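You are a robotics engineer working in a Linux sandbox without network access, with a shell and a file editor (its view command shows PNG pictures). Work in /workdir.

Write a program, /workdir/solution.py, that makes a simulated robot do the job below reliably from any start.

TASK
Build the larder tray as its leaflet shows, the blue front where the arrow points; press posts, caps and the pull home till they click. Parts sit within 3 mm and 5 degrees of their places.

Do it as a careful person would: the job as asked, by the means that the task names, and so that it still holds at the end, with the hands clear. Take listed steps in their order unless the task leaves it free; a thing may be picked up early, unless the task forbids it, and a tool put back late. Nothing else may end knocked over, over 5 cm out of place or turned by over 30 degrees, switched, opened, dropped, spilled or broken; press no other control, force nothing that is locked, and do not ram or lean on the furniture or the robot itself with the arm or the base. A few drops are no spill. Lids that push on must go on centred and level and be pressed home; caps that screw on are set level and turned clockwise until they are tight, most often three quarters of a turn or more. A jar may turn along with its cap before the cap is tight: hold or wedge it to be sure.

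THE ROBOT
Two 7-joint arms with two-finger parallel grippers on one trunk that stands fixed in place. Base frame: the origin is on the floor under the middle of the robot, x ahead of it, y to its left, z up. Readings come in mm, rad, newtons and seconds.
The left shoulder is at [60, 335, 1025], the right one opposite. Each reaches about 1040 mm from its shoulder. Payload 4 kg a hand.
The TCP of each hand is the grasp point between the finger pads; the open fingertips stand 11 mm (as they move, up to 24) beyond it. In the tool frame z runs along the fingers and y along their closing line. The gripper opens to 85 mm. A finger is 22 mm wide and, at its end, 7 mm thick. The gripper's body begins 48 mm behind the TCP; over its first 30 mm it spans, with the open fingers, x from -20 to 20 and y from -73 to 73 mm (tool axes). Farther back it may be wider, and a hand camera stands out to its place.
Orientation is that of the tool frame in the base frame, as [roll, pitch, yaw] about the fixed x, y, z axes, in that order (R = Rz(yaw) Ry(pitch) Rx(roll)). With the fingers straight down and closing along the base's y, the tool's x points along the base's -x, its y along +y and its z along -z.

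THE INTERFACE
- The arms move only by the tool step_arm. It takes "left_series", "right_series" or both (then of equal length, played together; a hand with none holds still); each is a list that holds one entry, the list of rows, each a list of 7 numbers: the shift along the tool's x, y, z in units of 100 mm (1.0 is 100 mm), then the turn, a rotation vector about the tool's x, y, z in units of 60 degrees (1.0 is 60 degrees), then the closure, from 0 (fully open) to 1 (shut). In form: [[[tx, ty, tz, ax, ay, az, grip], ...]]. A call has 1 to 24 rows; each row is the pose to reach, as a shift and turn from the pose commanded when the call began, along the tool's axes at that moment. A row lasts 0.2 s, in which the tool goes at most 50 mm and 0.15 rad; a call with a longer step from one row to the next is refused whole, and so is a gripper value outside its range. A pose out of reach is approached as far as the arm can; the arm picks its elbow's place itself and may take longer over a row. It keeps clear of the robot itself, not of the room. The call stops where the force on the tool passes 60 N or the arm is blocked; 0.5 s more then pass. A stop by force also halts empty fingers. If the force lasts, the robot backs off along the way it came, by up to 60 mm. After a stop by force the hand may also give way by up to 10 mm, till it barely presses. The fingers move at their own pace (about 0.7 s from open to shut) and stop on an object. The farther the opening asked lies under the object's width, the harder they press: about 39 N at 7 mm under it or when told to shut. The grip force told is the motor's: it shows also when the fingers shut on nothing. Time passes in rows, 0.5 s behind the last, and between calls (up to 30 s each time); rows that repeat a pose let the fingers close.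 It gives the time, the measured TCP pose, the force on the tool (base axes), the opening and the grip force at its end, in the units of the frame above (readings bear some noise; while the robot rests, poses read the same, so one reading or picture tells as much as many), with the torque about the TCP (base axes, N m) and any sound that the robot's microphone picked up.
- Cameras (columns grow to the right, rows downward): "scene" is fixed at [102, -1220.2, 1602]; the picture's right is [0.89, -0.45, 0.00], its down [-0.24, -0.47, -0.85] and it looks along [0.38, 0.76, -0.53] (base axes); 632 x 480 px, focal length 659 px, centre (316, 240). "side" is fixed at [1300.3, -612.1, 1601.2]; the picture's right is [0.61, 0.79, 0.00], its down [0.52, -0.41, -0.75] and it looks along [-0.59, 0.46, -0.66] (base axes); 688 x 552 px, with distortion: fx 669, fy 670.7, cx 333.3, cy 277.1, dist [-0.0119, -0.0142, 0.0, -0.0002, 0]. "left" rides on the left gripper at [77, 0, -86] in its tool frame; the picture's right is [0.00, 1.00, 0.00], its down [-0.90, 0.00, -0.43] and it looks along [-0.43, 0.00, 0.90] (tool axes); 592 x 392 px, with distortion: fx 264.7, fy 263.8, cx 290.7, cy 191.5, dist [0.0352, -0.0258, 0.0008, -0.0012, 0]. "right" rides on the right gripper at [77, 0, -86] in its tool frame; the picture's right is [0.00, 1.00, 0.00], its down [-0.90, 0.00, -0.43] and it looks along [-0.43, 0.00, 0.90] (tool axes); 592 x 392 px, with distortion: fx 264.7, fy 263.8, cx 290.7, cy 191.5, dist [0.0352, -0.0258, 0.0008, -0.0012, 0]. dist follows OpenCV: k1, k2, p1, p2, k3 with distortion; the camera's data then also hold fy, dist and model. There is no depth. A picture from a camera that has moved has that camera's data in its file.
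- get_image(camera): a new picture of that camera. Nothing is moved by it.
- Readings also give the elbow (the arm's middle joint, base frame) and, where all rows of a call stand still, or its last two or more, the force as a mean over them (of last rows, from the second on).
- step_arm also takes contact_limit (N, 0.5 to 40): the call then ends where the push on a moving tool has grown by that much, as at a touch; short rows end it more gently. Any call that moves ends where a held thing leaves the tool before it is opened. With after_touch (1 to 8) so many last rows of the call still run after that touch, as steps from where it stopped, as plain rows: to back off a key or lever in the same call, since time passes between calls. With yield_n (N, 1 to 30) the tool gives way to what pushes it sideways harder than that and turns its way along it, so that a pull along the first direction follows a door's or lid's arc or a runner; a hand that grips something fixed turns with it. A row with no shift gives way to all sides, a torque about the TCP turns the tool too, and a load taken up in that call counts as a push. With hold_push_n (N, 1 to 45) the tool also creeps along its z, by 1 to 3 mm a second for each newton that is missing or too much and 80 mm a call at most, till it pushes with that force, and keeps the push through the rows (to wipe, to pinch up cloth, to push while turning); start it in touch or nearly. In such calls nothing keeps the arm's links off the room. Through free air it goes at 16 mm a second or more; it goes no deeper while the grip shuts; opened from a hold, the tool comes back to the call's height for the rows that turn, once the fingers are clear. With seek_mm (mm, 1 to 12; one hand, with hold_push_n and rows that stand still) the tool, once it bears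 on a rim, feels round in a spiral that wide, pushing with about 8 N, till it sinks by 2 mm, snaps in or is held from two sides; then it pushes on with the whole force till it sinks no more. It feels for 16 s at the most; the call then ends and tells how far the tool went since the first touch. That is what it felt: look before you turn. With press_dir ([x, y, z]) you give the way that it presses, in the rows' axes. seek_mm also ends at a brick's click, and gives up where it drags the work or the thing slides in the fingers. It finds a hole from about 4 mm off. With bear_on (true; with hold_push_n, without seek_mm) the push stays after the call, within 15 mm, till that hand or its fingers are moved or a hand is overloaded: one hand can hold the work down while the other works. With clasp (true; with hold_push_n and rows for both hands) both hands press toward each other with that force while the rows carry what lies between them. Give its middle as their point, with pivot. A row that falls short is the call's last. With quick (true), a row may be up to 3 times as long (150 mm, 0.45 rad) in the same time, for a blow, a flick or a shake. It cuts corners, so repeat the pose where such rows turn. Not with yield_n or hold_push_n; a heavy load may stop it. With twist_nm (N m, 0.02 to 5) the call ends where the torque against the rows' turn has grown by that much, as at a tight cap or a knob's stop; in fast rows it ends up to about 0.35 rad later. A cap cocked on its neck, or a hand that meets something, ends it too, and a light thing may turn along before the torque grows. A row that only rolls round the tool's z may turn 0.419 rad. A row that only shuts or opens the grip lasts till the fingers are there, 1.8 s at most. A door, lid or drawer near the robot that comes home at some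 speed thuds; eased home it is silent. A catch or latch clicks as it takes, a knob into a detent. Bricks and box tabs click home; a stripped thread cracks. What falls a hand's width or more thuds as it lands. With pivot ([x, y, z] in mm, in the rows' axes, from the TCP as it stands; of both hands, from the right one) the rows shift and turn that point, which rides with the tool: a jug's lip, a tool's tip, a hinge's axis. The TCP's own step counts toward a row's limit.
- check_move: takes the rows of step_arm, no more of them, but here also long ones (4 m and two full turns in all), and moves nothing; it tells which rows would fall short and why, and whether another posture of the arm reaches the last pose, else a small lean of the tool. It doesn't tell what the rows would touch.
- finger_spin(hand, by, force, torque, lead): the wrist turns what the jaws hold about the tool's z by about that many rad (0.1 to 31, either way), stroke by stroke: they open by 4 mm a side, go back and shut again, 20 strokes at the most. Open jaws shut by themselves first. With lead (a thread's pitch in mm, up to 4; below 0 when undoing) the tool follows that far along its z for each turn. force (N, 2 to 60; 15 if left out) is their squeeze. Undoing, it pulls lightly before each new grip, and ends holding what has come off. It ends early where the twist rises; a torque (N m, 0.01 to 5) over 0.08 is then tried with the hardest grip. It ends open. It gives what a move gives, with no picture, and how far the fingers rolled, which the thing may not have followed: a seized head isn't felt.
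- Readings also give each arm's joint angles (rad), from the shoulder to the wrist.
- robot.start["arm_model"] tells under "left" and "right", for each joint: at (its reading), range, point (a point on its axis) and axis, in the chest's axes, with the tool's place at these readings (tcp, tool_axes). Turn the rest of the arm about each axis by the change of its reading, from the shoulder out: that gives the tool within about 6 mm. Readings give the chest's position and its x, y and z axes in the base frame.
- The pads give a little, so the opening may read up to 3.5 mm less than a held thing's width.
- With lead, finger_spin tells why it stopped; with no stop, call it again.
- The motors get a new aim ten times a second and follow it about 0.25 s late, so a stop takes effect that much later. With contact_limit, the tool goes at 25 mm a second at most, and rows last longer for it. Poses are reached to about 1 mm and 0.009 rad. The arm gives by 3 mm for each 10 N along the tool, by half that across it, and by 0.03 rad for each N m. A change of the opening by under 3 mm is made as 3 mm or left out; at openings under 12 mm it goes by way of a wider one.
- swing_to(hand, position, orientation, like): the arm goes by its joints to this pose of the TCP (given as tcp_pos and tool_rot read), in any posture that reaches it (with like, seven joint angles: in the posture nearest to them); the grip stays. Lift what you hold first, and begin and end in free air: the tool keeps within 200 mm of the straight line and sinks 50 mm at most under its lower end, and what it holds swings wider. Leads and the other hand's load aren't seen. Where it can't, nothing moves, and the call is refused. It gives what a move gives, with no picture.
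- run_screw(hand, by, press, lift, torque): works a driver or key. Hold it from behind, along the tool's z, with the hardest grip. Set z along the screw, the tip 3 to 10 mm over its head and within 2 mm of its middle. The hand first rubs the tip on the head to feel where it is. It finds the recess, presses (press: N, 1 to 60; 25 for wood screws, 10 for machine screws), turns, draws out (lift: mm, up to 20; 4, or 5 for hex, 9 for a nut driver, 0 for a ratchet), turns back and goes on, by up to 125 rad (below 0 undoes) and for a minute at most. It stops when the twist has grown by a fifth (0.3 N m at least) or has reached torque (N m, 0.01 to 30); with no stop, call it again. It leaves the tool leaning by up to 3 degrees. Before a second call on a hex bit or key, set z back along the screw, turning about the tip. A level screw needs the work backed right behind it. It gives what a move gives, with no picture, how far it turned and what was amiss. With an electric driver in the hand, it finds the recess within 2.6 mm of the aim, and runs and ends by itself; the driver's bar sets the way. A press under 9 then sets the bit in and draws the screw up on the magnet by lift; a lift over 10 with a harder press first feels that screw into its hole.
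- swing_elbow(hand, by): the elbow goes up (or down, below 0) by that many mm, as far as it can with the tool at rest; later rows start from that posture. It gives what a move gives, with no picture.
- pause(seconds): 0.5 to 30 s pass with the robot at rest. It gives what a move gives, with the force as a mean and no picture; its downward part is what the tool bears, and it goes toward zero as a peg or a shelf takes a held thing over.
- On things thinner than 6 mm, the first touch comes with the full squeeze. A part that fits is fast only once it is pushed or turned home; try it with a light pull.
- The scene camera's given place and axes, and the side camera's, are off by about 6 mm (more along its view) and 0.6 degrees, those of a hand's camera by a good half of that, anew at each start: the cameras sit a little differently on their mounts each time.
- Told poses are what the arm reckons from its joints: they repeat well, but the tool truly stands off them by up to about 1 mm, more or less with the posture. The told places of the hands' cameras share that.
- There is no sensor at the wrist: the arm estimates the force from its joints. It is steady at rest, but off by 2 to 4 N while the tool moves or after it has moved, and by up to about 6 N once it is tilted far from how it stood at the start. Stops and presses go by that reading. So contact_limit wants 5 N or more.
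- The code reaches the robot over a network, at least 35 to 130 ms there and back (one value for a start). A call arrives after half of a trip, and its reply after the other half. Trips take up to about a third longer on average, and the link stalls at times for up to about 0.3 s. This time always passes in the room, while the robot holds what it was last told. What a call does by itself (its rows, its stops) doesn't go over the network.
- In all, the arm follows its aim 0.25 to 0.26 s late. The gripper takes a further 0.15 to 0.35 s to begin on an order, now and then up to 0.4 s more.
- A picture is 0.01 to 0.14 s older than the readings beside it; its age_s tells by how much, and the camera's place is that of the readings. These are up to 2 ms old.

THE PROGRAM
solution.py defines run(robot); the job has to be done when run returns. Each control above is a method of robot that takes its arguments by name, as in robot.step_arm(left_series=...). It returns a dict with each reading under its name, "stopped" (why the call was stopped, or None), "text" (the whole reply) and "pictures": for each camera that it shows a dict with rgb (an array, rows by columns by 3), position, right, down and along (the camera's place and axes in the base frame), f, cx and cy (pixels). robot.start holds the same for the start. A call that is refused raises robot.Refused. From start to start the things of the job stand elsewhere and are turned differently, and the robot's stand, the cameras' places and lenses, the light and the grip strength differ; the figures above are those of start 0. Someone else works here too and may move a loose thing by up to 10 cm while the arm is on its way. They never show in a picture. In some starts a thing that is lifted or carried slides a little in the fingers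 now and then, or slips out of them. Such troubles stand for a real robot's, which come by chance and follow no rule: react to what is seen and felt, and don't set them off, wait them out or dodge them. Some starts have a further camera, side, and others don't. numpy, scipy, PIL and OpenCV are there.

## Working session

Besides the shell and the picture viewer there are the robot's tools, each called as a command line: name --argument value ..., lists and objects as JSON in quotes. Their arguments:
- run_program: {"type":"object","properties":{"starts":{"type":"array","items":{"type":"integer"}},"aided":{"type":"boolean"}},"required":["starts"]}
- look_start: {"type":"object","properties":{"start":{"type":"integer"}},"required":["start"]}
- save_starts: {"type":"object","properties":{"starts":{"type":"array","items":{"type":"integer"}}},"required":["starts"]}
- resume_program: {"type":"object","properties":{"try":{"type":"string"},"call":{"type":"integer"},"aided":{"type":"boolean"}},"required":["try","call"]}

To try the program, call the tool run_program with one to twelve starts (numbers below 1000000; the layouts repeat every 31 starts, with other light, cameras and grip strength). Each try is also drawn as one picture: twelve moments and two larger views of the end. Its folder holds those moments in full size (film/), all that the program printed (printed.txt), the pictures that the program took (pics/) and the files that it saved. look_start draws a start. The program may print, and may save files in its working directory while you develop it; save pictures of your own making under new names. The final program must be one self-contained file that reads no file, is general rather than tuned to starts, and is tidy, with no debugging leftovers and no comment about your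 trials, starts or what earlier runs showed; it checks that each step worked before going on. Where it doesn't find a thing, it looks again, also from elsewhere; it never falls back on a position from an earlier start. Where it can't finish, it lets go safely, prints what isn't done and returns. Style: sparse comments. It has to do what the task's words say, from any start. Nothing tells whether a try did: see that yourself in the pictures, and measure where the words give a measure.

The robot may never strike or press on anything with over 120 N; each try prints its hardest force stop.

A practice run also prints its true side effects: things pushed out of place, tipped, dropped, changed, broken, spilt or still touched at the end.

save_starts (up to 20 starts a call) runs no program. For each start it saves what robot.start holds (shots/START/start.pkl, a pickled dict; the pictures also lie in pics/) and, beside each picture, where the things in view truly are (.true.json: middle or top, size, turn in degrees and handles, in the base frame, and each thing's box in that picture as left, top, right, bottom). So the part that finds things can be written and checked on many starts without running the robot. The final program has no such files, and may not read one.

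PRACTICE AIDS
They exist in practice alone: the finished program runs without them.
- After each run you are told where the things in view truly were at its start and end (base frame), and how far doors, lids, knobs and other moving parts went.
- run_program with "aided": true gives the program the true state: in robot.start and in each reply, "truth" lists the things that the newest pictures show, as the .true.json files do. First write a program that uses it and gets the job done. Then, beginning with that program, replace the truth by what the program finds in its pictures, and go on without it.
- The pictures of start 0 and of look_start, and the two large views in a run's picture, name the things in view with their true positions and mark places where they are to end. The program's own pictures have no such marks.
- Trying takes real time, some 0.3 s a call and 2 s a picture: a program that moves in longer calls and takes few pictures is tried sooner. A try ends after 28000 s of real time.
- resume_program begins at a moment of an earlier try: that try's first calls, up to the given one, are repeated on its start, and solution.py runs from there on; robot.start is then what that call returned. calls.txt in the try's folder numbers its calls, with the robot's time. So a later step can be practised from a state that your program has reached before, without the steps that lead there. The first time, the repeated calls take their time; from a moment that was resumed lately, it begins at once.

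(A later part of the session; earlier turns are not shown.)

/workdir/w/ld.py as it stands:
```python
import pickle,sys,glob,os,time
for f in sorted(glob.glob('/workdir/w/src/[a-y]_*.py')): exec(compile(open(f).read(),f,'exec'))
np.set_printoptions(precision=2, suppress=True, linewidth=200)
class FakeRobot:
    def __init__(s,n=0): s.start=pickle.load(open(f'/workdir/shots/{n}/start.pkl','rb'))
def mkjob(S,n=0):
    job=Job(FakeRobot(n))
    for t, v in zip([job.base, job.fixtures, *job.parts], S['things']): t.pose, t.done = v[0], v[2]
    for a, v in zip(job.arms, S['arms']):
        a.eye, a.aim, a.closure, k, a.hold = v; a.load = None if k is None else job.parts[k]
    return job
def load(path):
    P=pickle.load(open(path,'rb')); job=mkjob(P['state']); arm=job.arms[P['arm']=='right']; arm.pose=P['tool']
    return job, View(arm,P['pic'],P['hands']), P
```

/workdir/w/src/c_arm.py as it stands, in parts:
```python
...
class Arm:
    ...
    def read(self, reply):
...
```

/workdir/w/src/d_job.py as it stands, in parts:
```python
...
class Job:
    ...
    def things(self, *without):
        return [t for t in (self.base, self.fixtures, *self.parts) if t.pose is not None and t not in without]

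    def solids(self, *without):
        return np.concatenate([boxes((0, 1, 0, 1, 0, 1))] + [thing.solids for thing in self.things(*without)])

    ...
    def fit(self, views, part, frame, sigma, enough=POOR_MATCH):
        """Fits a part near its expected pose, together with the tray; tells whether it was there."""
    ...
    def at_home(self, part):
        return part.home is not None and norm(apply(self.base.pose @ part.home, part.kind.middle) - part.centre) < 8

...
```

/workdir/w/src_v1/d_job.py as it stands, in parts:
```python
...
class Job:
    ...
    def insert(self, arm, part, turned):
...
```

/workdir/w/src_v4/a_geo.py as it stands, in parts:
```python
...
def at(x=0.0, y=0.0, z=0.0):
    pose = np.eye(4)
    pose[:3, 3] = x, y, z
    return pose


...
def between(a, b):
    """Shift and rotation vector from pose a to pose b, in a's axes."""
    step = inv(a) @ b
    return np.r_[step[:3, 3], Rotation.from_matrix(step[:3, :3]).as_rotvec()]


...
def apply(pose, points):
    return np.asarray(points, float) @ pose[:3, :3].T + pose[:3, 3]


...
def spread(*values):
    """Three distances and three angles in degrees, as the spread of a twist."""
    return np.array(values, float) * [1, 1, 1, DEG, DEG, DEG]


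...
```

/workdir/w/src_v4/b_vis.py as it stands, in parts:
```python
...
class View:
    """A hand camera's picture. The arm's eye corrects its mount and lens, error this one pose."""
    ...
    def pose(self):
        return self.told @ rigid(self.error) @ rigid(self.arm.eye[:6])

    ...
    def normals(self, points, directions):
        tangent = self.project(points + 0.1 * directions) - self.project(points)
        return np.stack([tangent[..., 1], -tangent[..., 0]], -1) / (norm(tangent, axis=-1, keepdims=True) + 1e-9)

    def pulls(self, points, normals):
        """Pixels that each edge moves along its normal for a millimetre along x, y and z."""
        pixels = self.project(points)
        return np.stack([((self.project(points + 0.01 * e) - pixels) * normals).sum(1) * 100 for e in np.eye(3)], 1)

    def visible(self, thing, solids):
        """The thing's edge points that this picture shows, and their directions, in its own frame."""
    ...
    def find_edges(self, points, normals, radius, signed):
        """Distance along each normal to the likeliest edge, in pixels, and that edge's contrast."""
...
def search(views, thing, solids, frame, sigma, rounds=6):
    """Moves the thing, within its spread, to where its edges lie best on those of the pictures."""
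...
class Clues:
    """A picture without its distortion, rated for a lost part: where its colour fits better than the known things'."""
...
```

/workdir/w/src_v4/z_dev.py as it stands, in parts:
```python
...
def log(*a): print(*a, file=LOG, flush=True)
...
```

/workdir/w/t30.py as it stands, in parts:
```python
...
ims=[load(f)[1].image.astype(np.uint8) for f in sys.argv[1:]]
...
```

```bash
cd /workdir; cut -c1-210 runs/030_start1007/log.txt | sed -n 1,75p; cat w/t33.out
```

```text
  setback at call 289
resumed after a setback mount < persist < build < build < run < run < <module>
== setback call 289 t=405.6 real=0 robot=0
  guess[302] [   0. -146.   49.] [7957.  647. 9610.]
  guess[311] [   0. -146.   49.] [14424.   895. 18161.]
  settle[311] cross divider 1 True shares [0.77 0.84 0.84 0.77] odds 0.78 at [   0. -145.   49.] up [-0.41  0.78  0.47] gap -1.4 moved 1 true[ 0.34 -0.64  1.11] yaw -147.0 tilt 62
== cross divider 1 call 311 t=433.3 real=39 robot=21
  plan cross divider 1: left cost 29/10 w 6/15 roll 0 dir [ 0.09 -0.93 -0.34] patch [-30.   0.  13.] strain [-7. 64. 20.] (0s)
  fit[317] t=453 cross divider 1 q=0.79/0.79 moved[-7.78 -0.17 -8.61 -0.15 -1.09  0.01]  true[-5.56  9.71  1.8 ] yaw -147.0 tilt 62
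  plan cross divider 1: left cost 42/14 w 6/15 roll 0 dir [ 0.08 -0.93 -0.36] patch [-22.   0.  16.] strain [-8. 64. 20.] (0s)
  fit[321] t=456 cross divider 1 q=0.84/0.81 moved[ 0.52 -0.09  0.43 -0.04 -0.05 -0.22]  true[-5.24  9.13  1.86] yaw -147.0 tilt 62
  fit[333] t=475 cross divider 1 q=0.94/0.88 moved[ 6.06 -1.7   7.4  -1.11  1.14  0.06] seat[ 6.79 -1.2  71.74 -1.3   0.92  0.02] true[-0.71 -0.76  0.96] yaw -90.0 tilt 1
  fit[336] t=477 cross divider 1 q=0.92/0.90 moved[ 0.13 -0.06 -0.06 -0.24 -0.09 -0.13] seat[ 0.39 -0.03 63.85 -0.14  0.15 -0.13] true[-0.34 -1.23  0.84] yaw -90.0 tilt 1
  fit[341] t=482 cross divider 1 q=0.92/0.90 moved[ 0.02 -0.11  0.08 -0.23  0.12  0.04] seat[-0.28 -0.86 47.11 -0.04 -0.13 -0.06] true[-0.1  -1.08  1.58] yaw -90.0 tilt 2
  fit[345] t=486 cross divider 1 q=0.92/0.97 moved[ 0.24  0.03 -0.16  0.3  -0.13  0.06] seat[-0.25 -0.28 24.    0.37 -0.37 -0.  ] true[ 0.02 -0.65  1.69] yaw -90.0 tilt 2
  fit[345] t=486 long divider q=0.92/0.97 moved[  0.28  -0.64   0.02 -13.55   0.    -0.05] seat[  0.35  -0.85   0.02 -13.55   0.    -0.04] true[ 0.34 -0.93  1.37] yaw -90.0 tilt 14
  fit[350] t=491 cross divider 1 q=0.89/0.91 moved[-0.03  0.31  0.17 -0.02 -0.15 -0.  ] seat[-4.73 -0.01 20.79  0.23 -0.12  0.02] true[-0.63 -1.26  0.9 ] yaw -90.0 tilt 1
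  fit[354] t=495 cross divider 1 q=0.89/0.99 moved[-0.02 -0.18 -0.18 -0.18  0.39 -0.25] seat[-0.61 -0.82  0.12 -0.61  0.26 -0.18] true[-0.18 -0.61  1.58] yaw -90.0 tilt 1
  fit[359] t=500 cross divider 1 q=0.92/0.99 moved[ 0.11 -0.88 -0.46 -1.44 -0.03 -0.09] seat[ 0.12 -0.84 -0.46 -1.44 -0.03 -0.09] true[ 0.41 -1.31  1.16] yaw -90.0 tilt 0
== cross divider 2 call 359 t=499.5 real=132 robot=106
  plan cross divider 2: right cost 29/24 w 6/15 roll -2 dir [ 0.26 -0.03 -0.97] patch [-22.   0.  20.] strain [-43.  43.   3.] (1s)
  fit[365] t=510 cross divider 2 q=0.89/0.92 moved[-0.14  0.1  -0.17  0.   -0.    0.13]  true[0.5  0.36 0.86] yaw -90.0 tilt 0
  fit[378] t=528 cross divider 2 q=0.88/0.95 moved[ 0.05 -0.69  0.57 -0.4  -0.04  0.3 ] seat[ 0.49 -0.73 63.02 -0.6  -0.05  0.35] true[0.3  0.87 0.67] yaw -90.0 tilt 0
  fit[383] t=533 cross divider 2 q=0.93/0.95 moved[-0.31  1.   -0.45  0.59  0.24 -0.26] seat[-0.48  1.01 45.07  0.51  0.19 -0.38] true[0.2  0.51 0.62] yaw -90.0 tilt 1
  fit[387] t=537 cross divider 2 q=0.92/0.91 moved[ 0.28 -0.81 -0.1  -0.26 -0.21  0.18] seat[ 0.09 -1.05 19.67 -0.26 -0.02  0.24] true[0.52 1.27 1.03] yaw -90.0 tilt 0
  fit[391] t=541 cross divider 2 q=0.89/0.98 moved[-0.25  0.41 -0.06  0.18  0.1   0.06] seat[ 0.71  0.33  3.8   0.21 -0.15  0.19] true[ 0.17 -0.02  0.89] yaw -90.0 tilt 0
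  fit[396] t=545 cross divider 2 q=0.94/0.98 moved[ 0.51 -0.15 -0.13  0.17  0.01 -0.2 ] seat[ 0.06 -0.28 -0.13  0.38  0.09 -0.18] true[0.51 0.58 0.83] yaw -90.0 tilt 0
  fit[401] t=550 cross divider 2 q=0.95/0.99 moved[ 0.27 -0.53 -0.38 -0.35 -0.05 -0.31] seat[ 0.36 -0.56 -0.38 -0.35 -0.05 -0.31] true[0.37 0.52 1.07] yaw -90.0 tilt 0
== side pane 1 call 401 t=550.1 real=199 robot=169
  plan side pane 1: left cost 63/6 w 6/15 roll 0 dir [ 0.64 -0.   -0.77] patch [ 0.  0. 19.] strain [12. 13.  7.] (7s)
  fit[408] t=571 side pane 1 q=0.78/0.90 moved[-1.16 -0.02 -0.06  0.    0.    0.18]  true[0.91 0.43 0.75] yaw 0.0 tilt 0
  fit[421] t=591 side pane 1 q=0.87/0.97 moved[ 0.94  1.49  0.19  0.8  -0.2  -0.09] seat[  0.55   1.52 110.28   8.32  -0.17   0.17] true[-1.18 -0.35  0.72] yaw -90.0 tilt 8
  fit[426] t=596 side pane 1 q=0.89/0.96 moved[ 0.51 -0.66 -0.8  -0.15  0.05  0.05] seat[ 0.24 -0.58 90.27  7.06  0.35 -0.33] true[-0.68 -0.43  0.64] yaw -90.0 tilt 6
  fit[430] t=600 side pane 1 q=0.94/0.97 moved[-0.22  0.22  0.39  0.1   0.06  0.03] seat[ 0.19  0.6  75.7   6.91  0.04 -0.16] true[-0.99 -0.63  1.2 ] yaw -90.0 tilt 6
  fit[435] t=605 side pane 1 q=0.92/0.96 moved[-0.91  0.07  0.42  0.4   0.12  0.07] seat[-1.04  0.05  0.42  0.4   0.12  0.07] true[0.26 0.3  0.27] yaw -90.0 tilt 0
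== side pane 2 call 435 t=605.2 real=264 robot=223
  plan side pane 2: left cost 7/0 w 6/15 roll 0 dir [ 0.34 -0.   -0.94] patch [ 0.  0. 17.] strain [-28.  29.  10.] (0s)
  fit[441] t=614 side pane 2 q=0.93/0.55 moved[-1.85 -0.12 -0.08  0.    0.    0.02]  true[1.55 0.53 0.78] yaw 0.0 tilt 0
   [449] stopped in row 5 (left hand): the held thing left the tool; the commanded pose is now the measured one
  setback at call 449
side pane 2 slipped out of the fingers move < try_travel < travel < place < place < bring < mount
== setback call 449 t=623.4 real=280 robot=239
  guess[460] [-21. 420.  16.] [7359.  821. 8507.]
  guess[469] [-51. 420.  16.] [18258.   949. 20386.]
  settle[469] side pane 2 True shares [0.86 0.84 0.84 0.84] odds 0.90 at [-45. 420.  15.] up [0.   0.01 1.  ] gap 0.3 moved 6 true[24.72 -0.44  2.19] yaw 0.0 tilt 0
== side pane 2 call 469 t=650.0 real=319 robot=260
  plan side pane 2: left cost 7/0 w 6/15 roll 0 dir [ 0.34  0.01 -0.94] patch [ 0.  0. 17.] strain [-24.  25.  11.] (0s)
  fit[475] t=667 side pane 2 q=0.96/0.00 moved[-0.22  0.24 -0.09  0.38  0.05  0.  ]  
   [481] stopped in row 6 (left hand): the held thing left the tool; the commanded pose is now the measured one
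  setback at call 481
side pane 2 slipped out of the fingers move < pick < mount < mount < persist < build < build
== setback call 481 t=674.4 real=337 robot=277
  guess[492] [-22. 420.  17.] [6704.  811. 8018.]
  guess[503] [-52. 420.  16.] [20074.   914. 21860.]
  settle[503] side pane 2 True shares [0.89 0.89 0.89 0.89] odds 0.92 at [-47. 421.  16.] up [-0.    0.01  1.  ] gap -0.5 moved 5 
== side pane 2 call 503 t=703.7 real=374 robot=296
  plan side pane 2: left cost 14/7 w 6/15 roll 0 dir [ 0.34  0.01 -0.94] patch [-22.   0.  17.] strain [-22.  22.  12.] (0s)
  fit[507] t=718 side pane 2 q=0.96/0.00 moved[ 0.08 -0.11 -0.01  0.24  0.03 -0.01]  
  fit[519] t=736 side pane 2 q=0.81/0.96 moved[-1.54  0.98  1.32  0.9  -0.13  0.14] seat[ -2.03   0.69 110.49   1.09  -0.12   0.17] 
  fit[524] t=742 side pane 2 q=0.85/0.96 moved[ 0.01  0.5   0.81  0.18 -2.76  0.03] seat[-0.16  0.34 92.94  0.4  -3.45  0.29] 
  fit[529] t=747 side pane 2 q=0.78/0.95 moved[ 2.36 -0.24  1.46 -0.04 -4.18 -0.12] seat[ 1.52  0.03 91.67 -0.15 -4.08 -0.27] 
  fit[532] t=753 side pane 2 q=0.85/0.96 moved[ 6.51  0.07  1.67  0.09 -4.81 -0.07] seat[ 4.79  0.15 90.83 -0.23 -4.66  0.32] true[ -0.26 -24.79   2.95] yaw -89.0 tilt 5
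  fit[537] t=758 side pane 2 q=0.85/0.96 moved[ 1.11  0.48  1.24  0.03 -3.21  0.31] seat[ 1.47  0.4  92.84 -0.07 -3.69  0.44] 
  fit[540] t=764 side pane 2 q=0.85/0.96 moved[ 4.26  0.11  2.05 -0.04 -4.76 -0.02] seat[ 2.46 -0.35 90.86 -0.13 -4.55  0.11] true[ -0.82 -24.05   2.93] yaw -90.0 tilt 5
  fit[545] t=768 side pane 2 q=0.87/0.96 moved[ 2.04 -0.52  0.95 -0.08 -3.94  0.11] seat[ 1.18  0.15 92.34 -0.16 -3.9  -0.04] true[ -0.28 -24.64   2.42] yaw -90.0 tilt 4
  fit[548] t=774 side pane 2 q=0.86/0.97 moved[ 2.97  0.46  2.34  0.05 -5.08  0.13] seat[ 2.29 -1.   90.19 -0.23 -4.75 -0.04] 
  fit[553] t=779 side pane 2 q=0.81/0.97 moved[ 2.87 -0.27  1.59 -0.02 -4.16  0.07] seat[ 1.61  0.24 92.29 -0.11 -3.92  0.25] 
  fit[556] t=786 side pane 2 q=0.82/0.97 moved[ 5.57  0.08  2.55  0.03 -5.46  0.05] seat[ 4.02 -1.15 90.54 -0.4  -4.68  0.21] true[ -0.05 -23.39   2.25] yaw -90.0 tilt 5
  fit[561] t=790 side pane 2 q=0.80/0.97 moved[ 3.1   0.04  1.79  0.   -4.31  0.16] seat[ 2.17 -0.18 91.75 -0.1  -4.07  0.19] true[ -0.88 -22.72   2.02] yaw -90.0 tilt 4
  fit[564] t=796 side pane 2 q=0.86/0.95 moved[ 2.68 -0.1   2.26 -0.05 -5.53  0.08] seat[ 0.67 -0.79 90.67 -0.06 -4.44  0.16] true[ -0.3  -23.82   3.1 ] yaw -90.0 tilt 5
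  fit[569] t=801 side pane 2 q=0.81/0.95 moved[ 3.65  0.31  2.14 -0.08 -4.89 -0.08] seat[ 1.87  0.17 91.52  3.12 -4.27 -0.16] true[ -0.65 -23.31   2.3 ] yaw -90.0 tilt 5
  fit[572] t=807 side pane 2 q=0.77/0.93 moved[ 3.34 -0.1   2.53 -0.02 -5.86  0.09] seat[ 1.44 -0.63 91.1   6.19 -4.69 -0.  ] true[ -0.28 -23.05   2.86] yaw -90.0 tilt 7
  fit[577] t=812 side pane 2 q=0.81/0.91 moved[-0.02 -0.81  0.37 -0.27  0.33  0.18]  true[ -0.13 -22.94   0.28] yaw -90.0 tilt 1
  fit[581] t=817 side pane 2 q=0.83/0.95 moved[-2.35 -3.23 -0.21 -3.39  0.17 -4.75] seat[-0.71 -3.48 74.27  6.21  0.22 -4.98] 
   [583] left hand out of reach, approached as far as the arm can: row 1 (row 1: the arm is stretched; short by 0.0 mm and 0.07 rad)
post 1 410 0:r26/c2/r0 1:r26/c2/r0 2:r26/c2/r0 3:r26/c7/r0>l26/c3/r0 4:r26/c8/r0>l26/c0/r0 5:r26/c8/r0>l26/c3/r0 6:r26/c8/r0>l26/c3/r0 7:r26/c8/r0>l26/c3/r0 8:r26/c8/r-0>l26/c0/r0 9:r26/c8/r0>l26/c0/r0 10:r26/c6/r-0>l26/c0/r0 11:r26/c17/r-7>l26/c3/r0 12:l26/c4/r0 13:l26/c4/r0 14:l26/c8/r-0>r26/c6/r0 15:l26/c2/r0 16:r26/c7/r-0>l26/c2/r0 17:r26/c7/r0>l26/c2/r0 18:r26/c8/r-0>l26/c3/r0 19:r26/c8/r-0>l26/c0/r0 20:r26/c8/r-0>l26/c0/r0 21:r26/c8/r0>l26/c0/r0 22:r26/c29/r-12>l26/c6/r0 23:l26/c7/r-0>r26/c9/r0 24:l26/c0/r0 25:l26/c0/r0 26:l26/c0/r0 27:r26/c7/r-0>l26/c0/r0 28:r26/c7/r-0>l26/c3/r0 29:r26/c8/r0>l26/c0/r0 30:r26/c8/r0>l26/c4/r0 31:r26/c8/r0>l26/c4/r0 32:r26/c8/r-0>l26/c4/r0 33:r26/c13/r-3>l26/c6/r0 34:l26/c32/r-16>r26/c12/r0 35:l26/c0/r0
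post 4 445 0:r26/c0/r0 1:r26/c0/r0 2:r26/c0/r0 3:r26/c0/r0 4:r26/c7/r-0>l26/c4/r0 5:r26/c7/r0>l26/c4/r0 6:r26/c7/r0>l26/c4/r0 7:r26/c6/r-0>l26/c4/r0 8:l26/c12/r-0>r26/c0/r0 9:l26/c10/r0>r26/c0/r0 10:l26/c12/r1>r26/c0/r0 11:l26/c11/r0>r26/c2/r0 12:r26/c0/r0 13:r26/c0/r0 14:r26/c0/r0 15:r26/c0/r0 16:r26/c7/r-0>l26/c2/r0 17:r26/c7/r0>l26/c3/r0 18:l26/c11/r0>r26/c2/r0 19:l26/c6/r0>r26/c2/r0 20:r26/c6/r0>l26/c0/r0 21:l26/c10/r0>r26/c2/r0 22:r26/c7/r-0>l26/c2/r0 23:r26/c7/r-0>l26/c2/r0 24:r26/c0/r0 25:r26/c0/r0 26:r26/c0/r0 27:r26/c7/r0>l26/c3/r0 28:r26/c7/r0>l26/c0/r0 29:l26/c10/r0>r26/c2/r0 30:l26/c9/r0>r26/c2/r0 31:r26/c9/r0 32:l26/c6/r-0>r26/c2/r0 33:l26/c7/r0>r26/c0/r0 34:r26/c15/r0>l26/c0/r0 35:r26/c7/r-0>l26/c0/r0
long divider 580 3:r6/c52/r36>l6/c3/r0 4:r50/c14/r-0>l6/c10/r0 5:l50/c15/r-0>r6/c16/r0 6:l50/c15/r-0>r6/c20/r0 7:l50/c21/r-0>r6/c11/r0 8:r50/c19/r0>l6/c10/r0 9:r50/c23/r-0>l6/c10/r0 10:r50/c19/r0>l6/c12/r0 11:r50/c23/r0>l6/c10/r0 15:l6/c50/r40>r6/c6/r0 16:l50/c23/r6>r6/c9/r0 17:l50/c16/r-0>r6/c16/r0 18:l50/c16/r0>r6/c9/r0 19:l50/c19/r-0>r6/c9/r0 20:l50/c36/r0>r6/c7/r0 21:r50/c35/r-0>l6/c2/r0 22:r50/c41/r0>l6/c2/r0 23:r50/c42/r-0>l6/c3/r0 25:l6/c57/r48>r6/c6/r0 26:l6/c62/r-46>r6/c6/r0 27:l50/c21/r4>r6/c9/r0 28:l50/c25/r0>r6/c0/r0 29:l6/c16/r-17>r6/c9/r0 30:l50/c16/r0>r6/c9/r0 31:l50/c19/r-0>r6/c16/r0 32:l50/c26/r-0>r6/c10/r0 33:l50/c19/r-0>r6/c9/r0 34:l50/c30/r0>r6/c7/r0 35:l50/c19/r0>r6/c9/r0
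cross divider 1 268 5:r6/c12/r-7>l6/c18/r0 6:r6/c10/r0 7:l6/c18/r-14>r6/c10/r0 8: FAIL( way for the right arm) 9:r6/c9/r0 10:r6/c9/r0 11:r6/c9/r0 17:r6/c12/r3>l6/c20/r0 18:r6/c20/r-23>l6/c16/r0 19:r50/c19/r0>l6/c10/r0 20:r6/c18/r15>l6/c9/r0 21:l6/c9/r0 22:l6/c9/r0 23:l6/c9/r0 27:l6/c54/r-56>r6/c12/r0 28:l6/c47/r44>r6/c14/r0 29:r6/c13/r7>l6/c24/r0 30:r6/c40/r38>l6/c20/r0 31:r50/c22/r-0>l6/c21/r0 32:r6/c18/r14>l6/c10/r0 33:l6/c9/r0 34:l6/c9/r0 35:l6/c9/r0
```

```bash
cd /workdir; cut -c1-260 runs/030_start1007/log.txt | sed -n 76,110p; awk '$1>=570 && $1<=600' runs/030_start1007/moves.txt | cut -c1-230; awk '$1>=440 && $1<=450 || $1>=474 && $1<=483' runs/030_start1007/moves.txt | cut -c1-200
```

```text
  setback at call 583
the left arm was stopped (out of reach) move < jaws < let_go < place < place < bring < mount
== setback call 583 t=822.0 real=586 robot=495
  setback at call 584
the right arm cannot withdraw park < look_round < find_again < recover < recover < persist < build
== setback call 584 t=824.0 real=588 robot=496
  guess[598] [-147.  -15.  -12.] [4786.  320. 5188.]
  guess[610] [-235. -252.   29.] [2972.   -3. 8089.]
  settle[610] side pane 2 False shares [0.22 0.23 0.25 0.23] odds 0.01 at [-233. -253.   27.] up [0.25 0.95 0.18] gap -4.9 moved 3 
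  guess[621] [-148.  -15.  -12.] [10039.   914. 12827.]
  guess[633] [-236. -252.   29.] [3137.   -7. 8086.]
  settle[633] side pane 2 False shares [0.23 0.24 0.26 0.24] odds 0.01 at [-233. -250.   28.] up [0.26 0.94 0.21] gap -5.1 moved 3 
  guess[644] [ -93. -234.  115.] [ 39.  86. 163.]
  guess[653] [-148.  -15.  -12.] [4543.  452. 5072.]
  settle[653] side pane 2 True shares [0.96 0.95 0.96 0.95] odds 0.88 at [-147.  -14.  -14.] up [-0.   -1.    0.05] gap -3.0 moved 3 true[-0.05 -0.57  1.95] yaw -91.0 tilt 90
== side pane 2 call 653 t=958.2 real=724 robot=580
  plan side pane 2: none
  rescue side pane 2: none
  setback at call 653
side pane 2 cannot be gripped pick < mount < mount < persist < build < build < run
== setback call 653 t=958.2 real=747 robot=580
halted
end 653 747
570 807.2 step_arm l 24 p [618.3, 29.4, 908.8] f [1.5, 3.4, 4.1] w 5.9 39.1 q [0.75 1.27 0.29 0.24 0.26 1.93 0.96] e [ 357   58 1146] 
573 808.9 step_arm l 2 p [617.6, 29.8, 914.7] f [0.7, 3.6, 1.5] w 5.9 39.7 q [0.75 1.28 0.29 0.21 0.27 1.96 0.98] e [ 358   58 1143] 
574 810.8 step_arm l 7 p [593.5, 54.5, 914.0] f [0.9, 1.5, 3.0] w 5.9 39.7 q [0.76 1.29 0.31 0.25 0.29 2.04 1.05] e [ 359   56 1139] 
575 812.4 step_arm l 5 p [594.3, 52.6, 909.9] f [0.5, 3.3, 3.9] w 5.9 39.8 q [0.75 1.28 0.3  0.28 0.28 2.01 1.03] e [ 358   58 1145] 
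578 815.1 step_arm l 7 p [614.9, 24.6, 899.4] f [-8.2, 4.4, 3.4] w 7.3 40.9 q [0.81 1.28 0.33 0.32 0.31 1.88 0.94] e [ 342   42 1144] 
579 816.8 step_arm l 6 p [616.8, 25.5, 892.7] f [-6.7, 3.3, 4.0] w 8.1 40.6 q [0.81 1.29 0.33 0.32 0.3  1.87 0.9 ] e [ 344   42 1140] 
582 819.8 step_arm l 5 p [617.0, 22.9, 886.8] f [-7.9, 3.8, 4.1] w 10.9 40.7 q [0.81 1.3  0.33 0.31 0.29 1.86 0.79] e [ 344   41 1136] 
583 822.0 step_arm l 1 p [615.7, 21.6, 885.6] f [1.1, 2.2, 2.6] w 20.7 0.1 q [0.81 1.29 0.33 0.34 0.3  1.84 0.81] e [ 341   39 1141] left hand out of reach, approached as far as the arm can: row 1 (row 1: the arm is stretched; sho
584 824.0 step_arm l 5 p [613.1, 26.4, 916.1] f [1.7, 3.2, 2.2] w 20.7 0.0 q [0.81 1.24 0.33 0.35 0.31 1.88 0.83] e [ 338   44 1159] 
586 828.3 step_arm l 15 p [480.0, 490.0, 1046.2] f [1.5, 1.0, -0.2] w 20.7 0.1 q [ 0.06  0.09  0.62  1.88 -0.37  0.84  0.76] e [ 101  334 1444] 
588 832.7 step_arm r 15 p [480.3, -490.1, 1044.5] f [-0.8, -0.3, -0.7] w 85.1 0.1 q [-1.36  0.2  -1.    1.84  0.    0.79  0.41] e [  68 -409 1438] 
589 835.8 swing_to r 0 p [479.9, -489.8, 1044.7] f [-0.4, -0.1, -1.7] w 85.1 0.1 q [-0.64  0.1  -0.14  1.86 -0.27  0.81  0.65] e [  89 -359 1444] 
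591 837.6 step_arm r 6 p [507.0, -420.6, 952.6] f [-1.4, -0.9, 1.4] w 85.1 0.0 q [-0.84  0.46 -0.23  1.91 -0.83  0.94  1.05] e [ 179 -472 1403] 
594 841.3 step_arm r 10 p [507.3, -202.6, 952.8] f [-1.7, 0.8, -0.4] w 85.1 0.0 q [ 1.19  0.55  0.66  1.85  0.55  0.87 -0.85] e [ 149 -127 1383] 
597 844.4 step_arm r 11 p [622.8, -412.3, 960.8] f [-0.7, -0.4, 2.4] w 85.1 0.1 q [-0.46  1.   -0.22  0.7  -0.32  1.79  0.7 ] e [ 375 -492 1252] 
600 854.1 step_arm r 8 p [479.8, -490.7, 1044.3] f [-0.9, 1.6, -1.9] w 85.1 0.0 q [-0.61  0.1  -0.11  1.86 -0.28  0.81  0.65] e [  90 -358 1444] 
440 614.2 step_arm l 13 p [691.7, 440.1, 874.6] f [0.8, 0.2, 0.0] w 16.0 0.1 q [-0.04  0.73  0.29  1.46 -0.44  0.68  0.53] e [ 340  348 1338] 
443 615.5 step_arm l 2 p [689.9, 439.3, 844.0] f [0.4, -1.0, 0.6] w 16.0 0.1 q [-0.06  0.76  0.26  1.49 -0.46  0.6   0.56] e [ 352  353 1327] 
444 617.6 step_arm l 5 p [689.9, 439.6, 813.9] f [0.8, 0.9, 1.5] w 16.0 0.1 q [-0.08  0.81  0.23  1.51 -0.48  0.54  0.58] e [ 364  359 1314] 
445 618.8 step_arm l 1 p [690.1, 439.1, 814.0] f [0.2, 0.8, 1.2] w 5.9 40.1 q [-0.07  0.81  0.23  1.51 -0.47  0.53  0.58] e [ 364  357 1314] 
446 620.0 step_arm l 3 p [690.1, 439.1, 814.0] f [-0.2, 0.2, 1.5] w 5.9 39.9 q [-0.07  0.81  0.23  1.51 -0.47  0.53  0.58] e [ 364  357 1314] 
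447 621.8 step_arm l 4 p [689.8, 439.0, 842.0] f [0.1, -0.4, -1.3] w 5.9 39.5 q [-0.06  0.77  0.26  1.5  -0.45  0.59  0.55] e [ 352  352 1327] 
449 623.4 step_arm l 17 p [680.6, 380.8, 941.8] f [0.1, 0.6, 0.2] w 0.0 32.9 q [ 0.01  0.61  0.26  1.43 -0.38  0.83  0.62] e [ 302  333 1369] stopped in row 5 (left hand): the held thing left the tool
450 625.4 step_arm l 4 p [680.1, 380.6, 972.0] f [-0.3, 0.6, -0.9] w 0.0 32.6 q [ 0.01  0.58  0.27  1.38 -0.36  0.9   0.59] e [ 292  332 1376] 
474 666.7 step_arm l 8 p [664.6, 438.5, 872.3] f [0.0, 0.9, 0.0] w 14.8 0.2 q [-0.15  0.67  0.11  1.57 -0.26  0.58  0.42] e [ 317  373 1355] 
477 668.0 step_arm l 2 p [664.3, 439.3, 842.1] f [1.2, 0.3, 0.8] w 14.8 0.1 q [-0.15  0.71  0.11  1.58 -0.27  0.52  0.43] e [ 332  376 1342] 
478 670.0 step_arm l 4 p [663.7, 439.7, 812.1] f [1.1, 0.8, 0.8] w 14.8 0.0 q [-0.16  0.76  0.08  1.61 -0.28  0.45  0.45] e [ 347  382 1328] 
479 671.2 step_arm l 1 p [663.8, 439.5, 812.2] f [-0.7, 0.4, 5.3] w 5.9 39.8 q [-0.16  0.76  0.08  1.61 -0.28  0.45  0.45] e [ 347  382 1328] 
480 672.3 step_arm l 3 p [663.7, 439.5, 812.2] f [1.5, 0.5, 1.0] w 5.9 40.6 q [-0.16  0.76  0.08  1.61 -0.28  0.45  0.45] e [ 347  382 1328] 
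481 674.4 step_arm l 7 p [664.2, 439.5, 853.3] f [0.1, 0.8, -0.4] w 0.0 33.3 q [-0.14  0.7   0.11  1.57 -0.26  0.55  0.42] e [ 327  375 1347] stopped in row 6 (left hand): the held thing left the tool
482 676.3 step_arm l 5 p [664.2, 439.3, 883.4] f [1.3, 0.1, -1.2] w 0.0 33.1 q [-0.13  0.65  0.12  1.55 -0.24  0.62  0.4 ] e [ 313  370 1358] 
```

View /workdir/runs/030_start1007/v0469_settle.jpg

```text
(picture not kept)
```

View /workdir/runs/030_start1007/v0519_sidepane2.jpg

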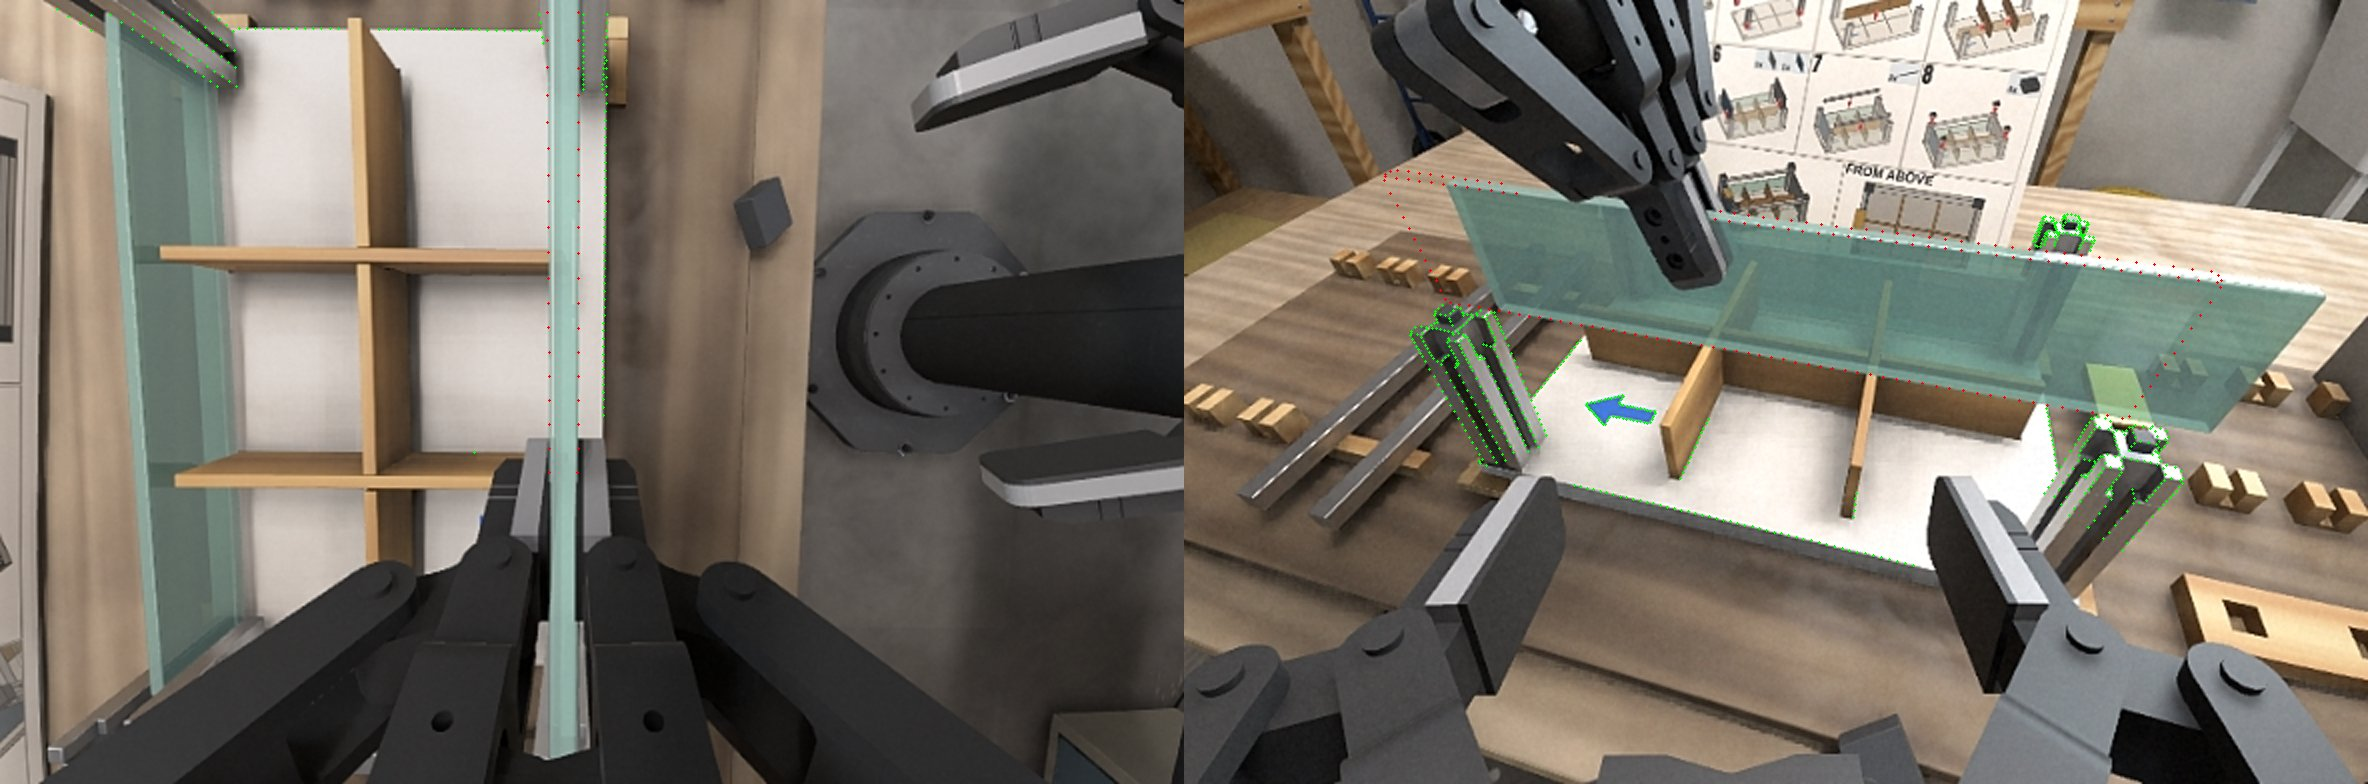

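```bash
cd /workdir/w; cat t33.out | cut -c1-900 | tail -n +5; cat > t37.py <<'EOF'
exec(open('/workdir/w/ld.py').read())
def cases(run):
    for l in open(f'/workdir/runs/{run}/log.txt'):
        m=re.match(r'\s+fit\[(\d+)\] t=\d+ (.*?) q=',l)
        if not m: continue
        n,name=int(m[1]),m[2]; f=f'/workdir/runs/{run}/p{n:04d}.pkl'
        if not os.path.exists(f): continue
        job,v,P=load(f); views=[v]; part=next(p for p in job.parts if p.name==name)
        g=f'/workdir/runs/{run}/p{n-1:04d}.pkl'
        if os.path.exists(g):
            Q=pickle.load(open(g,'rb')); a=job.arms[Q['arm']=='right']
            if a is not v.arm: a.pose=Q['tool']; views.insert(0,View(a,Q['pic'],Q['hands']))
        holder=[a for a in job.arms if a.load is part]
        if holder: kind='hold'; args=(holder[0].pose@at(z=12),spread(2.5,.6,2.5,.5,2,.4))
        elif len(views)==2: kind='check'; args=(part.pose,spread(1,1,2,1.5,1,.5))
        elif job.at_home(part): kind='home'; args=(part.pose,spread(2.5,1.5,.3,0,0,.7))
        else: kind='stray'; args=(at(*part.centre),spread(1.2,1.2,.3,.3,.3,1))
        yield n,kind,job,views,part,args,P['truth']
def axis_shares(job,views,thing):
    H=[];W=[]
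    for view in views:
        p,d=view.visible(thing,job.solids(thing))
        if not len(p): continue
        p=apply(thing.pose,p); nm=view.normals(p,d@thing.pose[:3,:3].T); o,c=view.find_edges(p,nm,1.5,False)
        w=(view.pulls(p,nm)@thing.pose[:3,:3])**2; W+=list(w/w.sum(1,keepdims=True)); H+=list((abs(o)<.7)&(c>3))
    H=np.array(H);W=np.array(W).reshape(-1,3); return H.mean(),(H@W+2.25)/(W.sum(0)+3),W.sum(0)
if __name__=='__main__':
  for run in sys.argv[1:]:
    for n,kind,job,views,part,args,truth in cases(run):
        ok=job.fit(views,part,*args); q,s,w=axis_shares(job,views,part)
        print(run,n,kind,part.name,ok,f'{q:.2f}',s,w.round(),flush=True)
EOF
OMP_NUM_THREADS=1 timeout 560 python3 t37.py 030_start1007 027_start1003 027_start1013 > t37.out 2>&1; wc -l t37.out; python3 - <<'EOF'
import re,collections
rows=[]
for l in open('/workdir/w/t37.out'):
    m=re.match(r'(\S+) (\d+) (\w+) (.*?) (True|False) ([\d.]+) \[(.*?)\] \[(.*?)\]',l)
    if m: rows.append((min(map(float,m[7].split())),l.strip()))
    else: print(l.strip())
for r in sorted(rows)[:50]: print(r[1])
EOF
```

```text
224 t37.out
027_start1013 681 stray cap 4 False 0.18 [0.25 0.25 0.59] [21. 22.  1.]
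030_start1007 529 hold side pane 2 True 0.80 [0.27 0.82 0.88] [16. 95. 94.]
027_start1013 688 stray cap 4 False 0.24 [0.31 0.28 0.62] [26. 27.  1.]
030_start1007 519 hold side pane 2 True 0.83 [0.3  0.8  0.94] [15. 93. 99.]
030_start1007 561 hold side pane 2 True 0.83 [0.31 0.84 0.89] [ 14.  93. 100.]
030_start1007 537 hold side pane 2 True 0.87 [0.33 0.9  0.91] [15. 95. 99.]
027_start1003 320 hold cross divider 2 True 0.77 [0.39 0.91 0.83] [49. 96. 69.]
030_start1007 553 hold side pane 2 True 0.83 [0.39 0.86 0.87] [ 15.  92. 101.]
030_start1007 556 hold side pane 2 True 0.84 [0.39 0.86 0.89] [ 14.  91. 100.]
030_start1007 569 hold side pane 2 True 0.83 [0.4  0.86 0.88] [15. 95. 84.]
030_start1007 532 hold side pane 2 True 0.86 [0.45 0.87 0.91] [16. 93. 96.]
030_start1007 540 hold side pane 2 True 0.87 [0.46 0.9  0.91] [15. 93. 97.]
030_start1007 577 hold side pane 2 True 0.82 [0.47 0.81 0.9 ] [ 11. 118.  63.]
027_start1013 350 hold cross divider 2 True 0.77 [0.52 0.81 0.87] [21. 58. 30.]
027_start1013 147 check post 2 True 0.74 [0.76 0.74 0.53] [267.  54.  28.]
030_start1007 564 hold side pane 2 True 0.88 [0.53 0.89 0.91] [14. 96. 98.]
027_start1013 107 check post 1 True 0.72 [0.76 0.67 0.55] [242.  57.  27.]
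027_start1013 582 hold cap 1 True 0.66 [0.74 0.55 0.75] [33. 25. 11.]
027_start1003 211 hold post 4 True 0.70 [0.69 0.73 0.56] [ 60. 225.  31.]
030_start1007 545 hold side pane 2 True 0.89 [0.57 0.92 0.91] [ 15.  91. 100.]
027_start1013 615 hold cap 2 True 0.77 [0.87 0.79 0.58] [40. 10. 23.]
030_start1007 581 hold side pane 2 True 0.87 [0.58 0.88 0.91] [ 12. 123.  50.]
027_start1013 180 hold post 3 True 0.75 [0.76 0.78 0.59] [227.  53.  24.]
027_start1013 175 hold post 3 True 0.72 [0.72 0.79 0.6 ] [235.  59.  34.]
027_start1013 190 check post 3 True 0.74 [0.75 0.77 0.6 ] [285.  73.  33.]
027_start1013 217 hold post 4 True 0.75 [0.78 0.76 0.6 ] [ 65. 232.  26.]
027_start1013 142 hold post 2 True 0.73 [0.73 0.79 0.61] [230.  54.  25.]
027_start1013 97 hold post 1 True 0.61 [0.61 0.63 0.61] [193.  66.  26.]
027_start1013 775 check pull True 0.76 [0.79 0.78 0.62] [92. 43. 23.]
027_start1013 185 hold post 3 True 0.72 [0.72 0.77 0.63] [220.  53.  22.]
030_start1007 548 hold side pane 2 True 0.88 [0.63 0.89 0.9 ] [14. 91. 98.]
030_start1007 572 hold side pane 2 True 0.81 [0.63 0.79 0.87] [11. 94. 66.]
027_start1003 107 check post 1 True 0.80 [0.83 0.74 0.64] [283.  74.  34.]
027_start1003 289 hold cross divider 1 True 0.82 [0.64 0.83 0.95] [ 45. 108.  51.]
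027_start1003 696 hold cap 4 True 0.82 [0.83 0.65 0.88] [30. 12. 30.]
027_start1013 227 hold post 4 True 0.73 [0.74 0.74 0.65] [ 57. 223.  16.]
027_start1013 620 hold cap 2 True 0.79 [0.83 0.87 0.65] [42. 10. 19.]
027_start1013 762 hold pull True 0.64 [0.65 0.7  0.65] [48.  5.  6.]
030_start1007 317 stray cross divider 1 True 0.88 [0.65 0.89 0.75] [ 2. 40.  0.]
027_start1003 181 check post 3 True 0.73 [0.73 0.75 0.66] [266. 118.  44.]
027_start1003 729 hold pull True 0.90 [0.86 0.66 0.96] [48.  1. 18.]
027_start1013 137 hold post 2 True 0.74 [0.75 0.76 0.66] [236.  61.  33.]
027_start1013 222 hold post 4 True 0.77 [0.76 0.78 0.66] [ 57. 226.  17.]
027_start1013 322 home cross divider 2 True 0.67 [0.88 0.66 0.8 ] [  3. 121.   1.]
027_start1013 770 hold pull True 0.83 [0.85 0.66 0.81] [39.  4.  5.]
030_start1007 524 hold side pane 2 True 0.87 [0.66 0.86 0.91] [14. 94. 90.]
027_start1003 158 home post 3 True 0.82 [0.91 0.67 0.71] [86. 50.  2.]
027_start1003 643 hold cap 3 True 0.93 [0.67 0.96 0.96] [11. 39. 18.]
027_start1003 646 hold cap 3 True 0.88 [0.67 0.92 0.9 ] [11. 37. 21.]
027_start1003 649 hold cap 3 True 0.94 [0.67 0.98 0.97] [11. 38. 19.]
```

```bash
cd /workdir/w; cat > t38.py <<'EOF'
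exec(open('/workdir/w/t37.py').read().split("if __name__")[0])
for run in sys.argv[1:]:
    for n,kind,job,views,part,args,truth in cases(run):
        if part.kind.half[X]<40: continue
        ok=job.fit(views,part,*args); a=part.pose
        search(views,part,job.solids(part),part.pose,spread(12,.15,.15,.03,.03,.03))
        d=between(a,part.pose)[0]
        print(run,n,kind,part.name,f'{d:.1f}',flush=True)
EOF
OMP_NUM_THREADS=1 timeout 570 python3 t38.py 030_start1007 027_start1003 027_start1013 027_start1007 026_start102 024_start123 > t38.out 2>&1; wc -l t38.out; awk '{v=$NF; if (v>1.2||v<-1.2) print}' t38.out; cut -c1-700 t33.out | tail -n +5
```

```text
197 t38.out
030_start1007 321 stray cross divider 1 7.7
030_start1007 408 home side pane 1 -19.1
030_start1007 441 home side pane 2 -5.5
030_start1007 475 stray side pane 2 -6.2
030_start1007 507 stray side pane 2 1.7
030_start1007 519 hold side pane 2 -2.4
030_start1007 529 hold side pane 2 28.4
030_start1007 532 hold side pane 2 24.6
030_start1007 537 hold side pane 2 25.7
030_start1007 540 hold side pane 2 24.3
030_start1007 545 hold side pane 2 25.3
030_start1007 548 hold side pane 2 25.6
030_start1007 553 hold side pane 2 4.1
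030_start1007 556 hold side pane 2 22.8
030_start1007 561 hold side pane 2 22.4
030_start1007 564 hold side pane 2 23.3
030_start1007 569 hold side pane 2 22.9
030_start1007 572 hold side pane 2 -7.0
030_start1007 581 hold side pane 2 -11.8
027_start1003 352 home side pane 1 -14.1
027_start1003 385 home side pane 2 -5.1
027_start1003 411 check side pane 2 2.6
027_start1003 419 home back panel -7.4
027_start1003 518 home rail 2 -3.5
027_start1013 395 home side pane 2 -2.3
027_start1013 422 check side pane 2 -4.9
027_start1013 492 check front panel 6.9
027_start1013 531 stray rail 1 -4.0
027_start1007 318 home cross divider 1 -34.9
027_start1007 335 home cross divider 1 -35.1
027_start1007 346 stray cross divider 1 14.2
027_start1007 352 home cross divider 1 -38.0
027_start1007 369 home cross divider 1 -35.7
027_start1007 380 stray cross divider 1 14.3
027_start1007 386 home cross divider 1 -38.2
024_start123 388 home side pane 1 -22.8
024_start123 420 home side pane 2 -2.8
024_start123 508 check front panel 5.8
024_start123 536 check rail 1 -7.8
024_start123 542 home rail 2 -8.3
side pane 1 599 4:l58/c25/r7>r6/c9/r0 5:l58/c23/r-6>r6/c12/r0 6:r6/c6/r0 7:r6/c15/r0 8:l6/c11/r10>r6/c9/r0 9:l6/c24/r30>r6/c9/r0 15:l58/c15/r-0>r6/c16/r0 16:l58/c27/r-10>r6/c18/r0 17:l58/c21/r-5>r6/c18/r0 18:l6/c7/r0>r6/c14/r0 19:l6/c23/r-20>r6/c9/r0 20:r6/c30/r2 21:l58/c20/r0>r6/c18/r0 22:l6/c9/r0 25:l58/c15/r-0>r6/c18/r0 26:l6/c43/r-56>r6/c17/r0 27:l58/c15/r-0>r6/c18/r0 28:l6/c7/r0 29:l58/c23/r4>r6/c18/r0 30:r6/c11/r-12>l6/c13/r0 31:l6/c22/r2 32:l58/c22/r-0>r6/c18/r0 33:l58/c18/r-0>r6/c18/r0 34:r6/c23/r15>l6/c9/r0 35:r58/c16/r0>l6/c14/r0
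```

```bash
cd /workdir/w; cat > t38.py <<'EOF'
exec(open('/workdir/w/t37.py').read().split("if __name__")[0])
def slide(views, thing, solids, reach=40):
    """Moves a long thing along its length to where its ends lie best on the edges of the pictures."""
    start, rated = thing.pose, []
    for shift in np.arange(-reach, reach + 0.1, 1.0):
        thing.pose, score = start @ at(shift), -(shift / 20) ** 2
        for view in views:
            points, directions = view.visible(thing, solids)
            across = abs(directions[:, X]) < 0.5
            if across.any():
                points = apply(thing.pose, points[across])
                offsets, contrast = view.find_edges(points, view.normals(points, directions[across] @ start[:3, :3].T), 1.5, False)
                score += (contrast / (contrast + 10) * (abs(offsets) < 0.9) - 0.25).sum()
        rated.append((score, shift))
    thing.pose = start @ at(max(rated)[1])
    return rated
for run in sys.argv[1:]:
    for n,kind,job,views,part,args,truth in cases(run):
        if part.kind.half[X]<40 or kind!='hold': continue
        ok=job.fit(views,part,*args); a=part.pose; t=time.time()
        r=np.array(slide(views,part,job.solids(part))); b=r[r[:,0].argmax()]; far=r[abs(r[:,1]-b[1])>3]; t=time.time()-t
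        part.pose=a; search(views,part,job.solids(part),part.pose,spread(14,.3,.3,.1,.1,.1),12)
        print(run,n,part.name,f'best {b[0]:.1f} next {far[:,0].max():.1f} t {t:.1f}',f'{between(a,part.pose)[0]:.1f} {b[1]}',flush=True)
EOF
OMP_NUM_THREADS=1 timeout 570 python3 t38.py 030_start1007 027_start1003 027_start1013 > t38.out 2>&1; wc -l t38.out; awk '{v=$NF;u=$(NF-1); if (v>1.2||v<-1.2||u>1.2||u<-1.2||$(NF-6)-$(NF-4)<5) print}' t38.out
```

```text
88 t38.out
030_start1007 519 side pane 2 best 7.4 next 1.3 t 1.3 26.7 27.0
030_start1007 524 side pane 2 best 5.1 next 3.1 t 1.3 -0.3 28.0
030_start1007 529 side pane 2 best 6.1 next 1.9 t 1.3 28.5 28.0
030_start1007 532 side pane 2 best 11.5 next 2.4 t 1.3 24.6 24.0
030_start1007 537 side pane 2 best 8.8 next 4.4 t 1.3 25.7 26.0
030_start1007 540 side pane 2 best 11.2 next 2.1 t 1.3 24.2 24.0
030_start1007 545 side pane 2 best 10.1 next 4.2 t 1.3 25.4 25.0
030_start1007 548 side pane 2 best 7.4 next 3.1 t 1.4 25.4 26.0
030_start1007 553 side pane 2 best 6.1 next 1.9 t 1.3 4.1 26.0
030_start1007 556 side pane 2 best 11.6 next 3.5 t 1.3 23.0 23.0
030_start1007 561 side pane 2 best 9.3 next 2.9 t 1.3 22.5 23.0
030_start1007 564 side pane 2 best 11.9 next 2.9 t 1.3 23.4 23.0
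030_start1007 569 side pane 2 best 11.4 next 2.9 t 1.3 22.8 23.0
030_start1007 572 side pane 2 best 7.9 next 3.5 t 1.3 -7.0 22.0
030_start1007 577 side pane 2 best 5.5 next 3.3 t 1.3 0.6 22.0
030_start1007 581 side pane 2 best 9.9 next 2.8 t 1.3 -11.7 25.0
027_start1003 374 side pane 1 best 10.9 next 6.8 t 1.3 -0.1 0.0
027_start1003 507 rail 1 best 5.2 next 1.5 t 1.3 0.2 0.0
027_start1003 530 rail 2 best 5.3 next 1.8 t 1.3 -0.0 0.0
027_start1013 382 side pane 1 best 5.5 next 1.0 t 1.3 0.8 0.0
027_start1013 515 rail 1 best 4.4 next 0.6 t 1.3 -0.0 0.0
027_start1013 554 rail 2 best 6.1 next 1.7 t 1.3 0.2 0.0
```

```bash
cd /workdir/w; ls ../runs/030_start1007/p06*.pkl; cat t30.py | head -20; cat > t39.py <<'EOF'
exec(open('/workdir/w/ld.py').read())
run=sys.argv[1]; k=int(sys.argv[2]); ims=[]
for n in sys.argv[3:]:
    job,v,P=load(f'/workdir/runs/{run}/p{int(n):04d}.pkl'); part=job.parts[k]
    c=Clues(v,part,job.base.pose,job.things(part))
    o=np.dstack([np.clip(-c.odds,0,1),np.clip(c.odds,0,1),c.depth==0])*255
    ims.append(np.vstack([cv2.resize(v.image,(592,392)),cv2.resize(o,(592,392))]))
cv2.imwrite('o.jpg',np.hstack(ims)[...,::-1])
EOF
python3 t39.py 030_start1007 8 $(ls ../runs/030_start1007/p060*.pkl ../runs/030_start1007/p0610.pkl | sed 's/.*p0\(...\).pkl/\1/')
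```

```text
../runs/030_start1007/p0604.pkl
../runs/030_start1007/p0607.pkl
../runs/030_start1007/p0610.pkl
../runs/030_start1007/p0615.pkl
../runs/030_start1007/p0618.pkl
../runs/030_start1007/p0621.pkl
../runs/030_start1007/p0627.pkl
../runs/030_start1007/p0630.pkl
../runs/030_start1007/p0633.pkl
../runs/030_start1007/p0638.pkl
../runs/030_start1007/p0641.pkl
../runs/030_start1007/p0644.pkl
../runs/030_start1007/p0647.pkl
../runs/030_start1007/p0650.pkl
../runs/030_start1007/p0653.pkl
exec(open('/workdir/w/ld.py').read())
ims=[load(f)[1].image.astype(np.uint8) for f in sys.argv[1:]]
while len(ims)%3: ims.append(ims[0]*0)
cv2.imwrite('/workdir/w/a.png',np.vstack([np.hstack(ims[i:i+3]) for i in range(0,len(ims),3)])[...,::-1])[ WARN:0@5.577] global loadsave.cpp:1063 imwrite_ Unsupported depth image for selected encoder is fallbacked to CV_8U.
```

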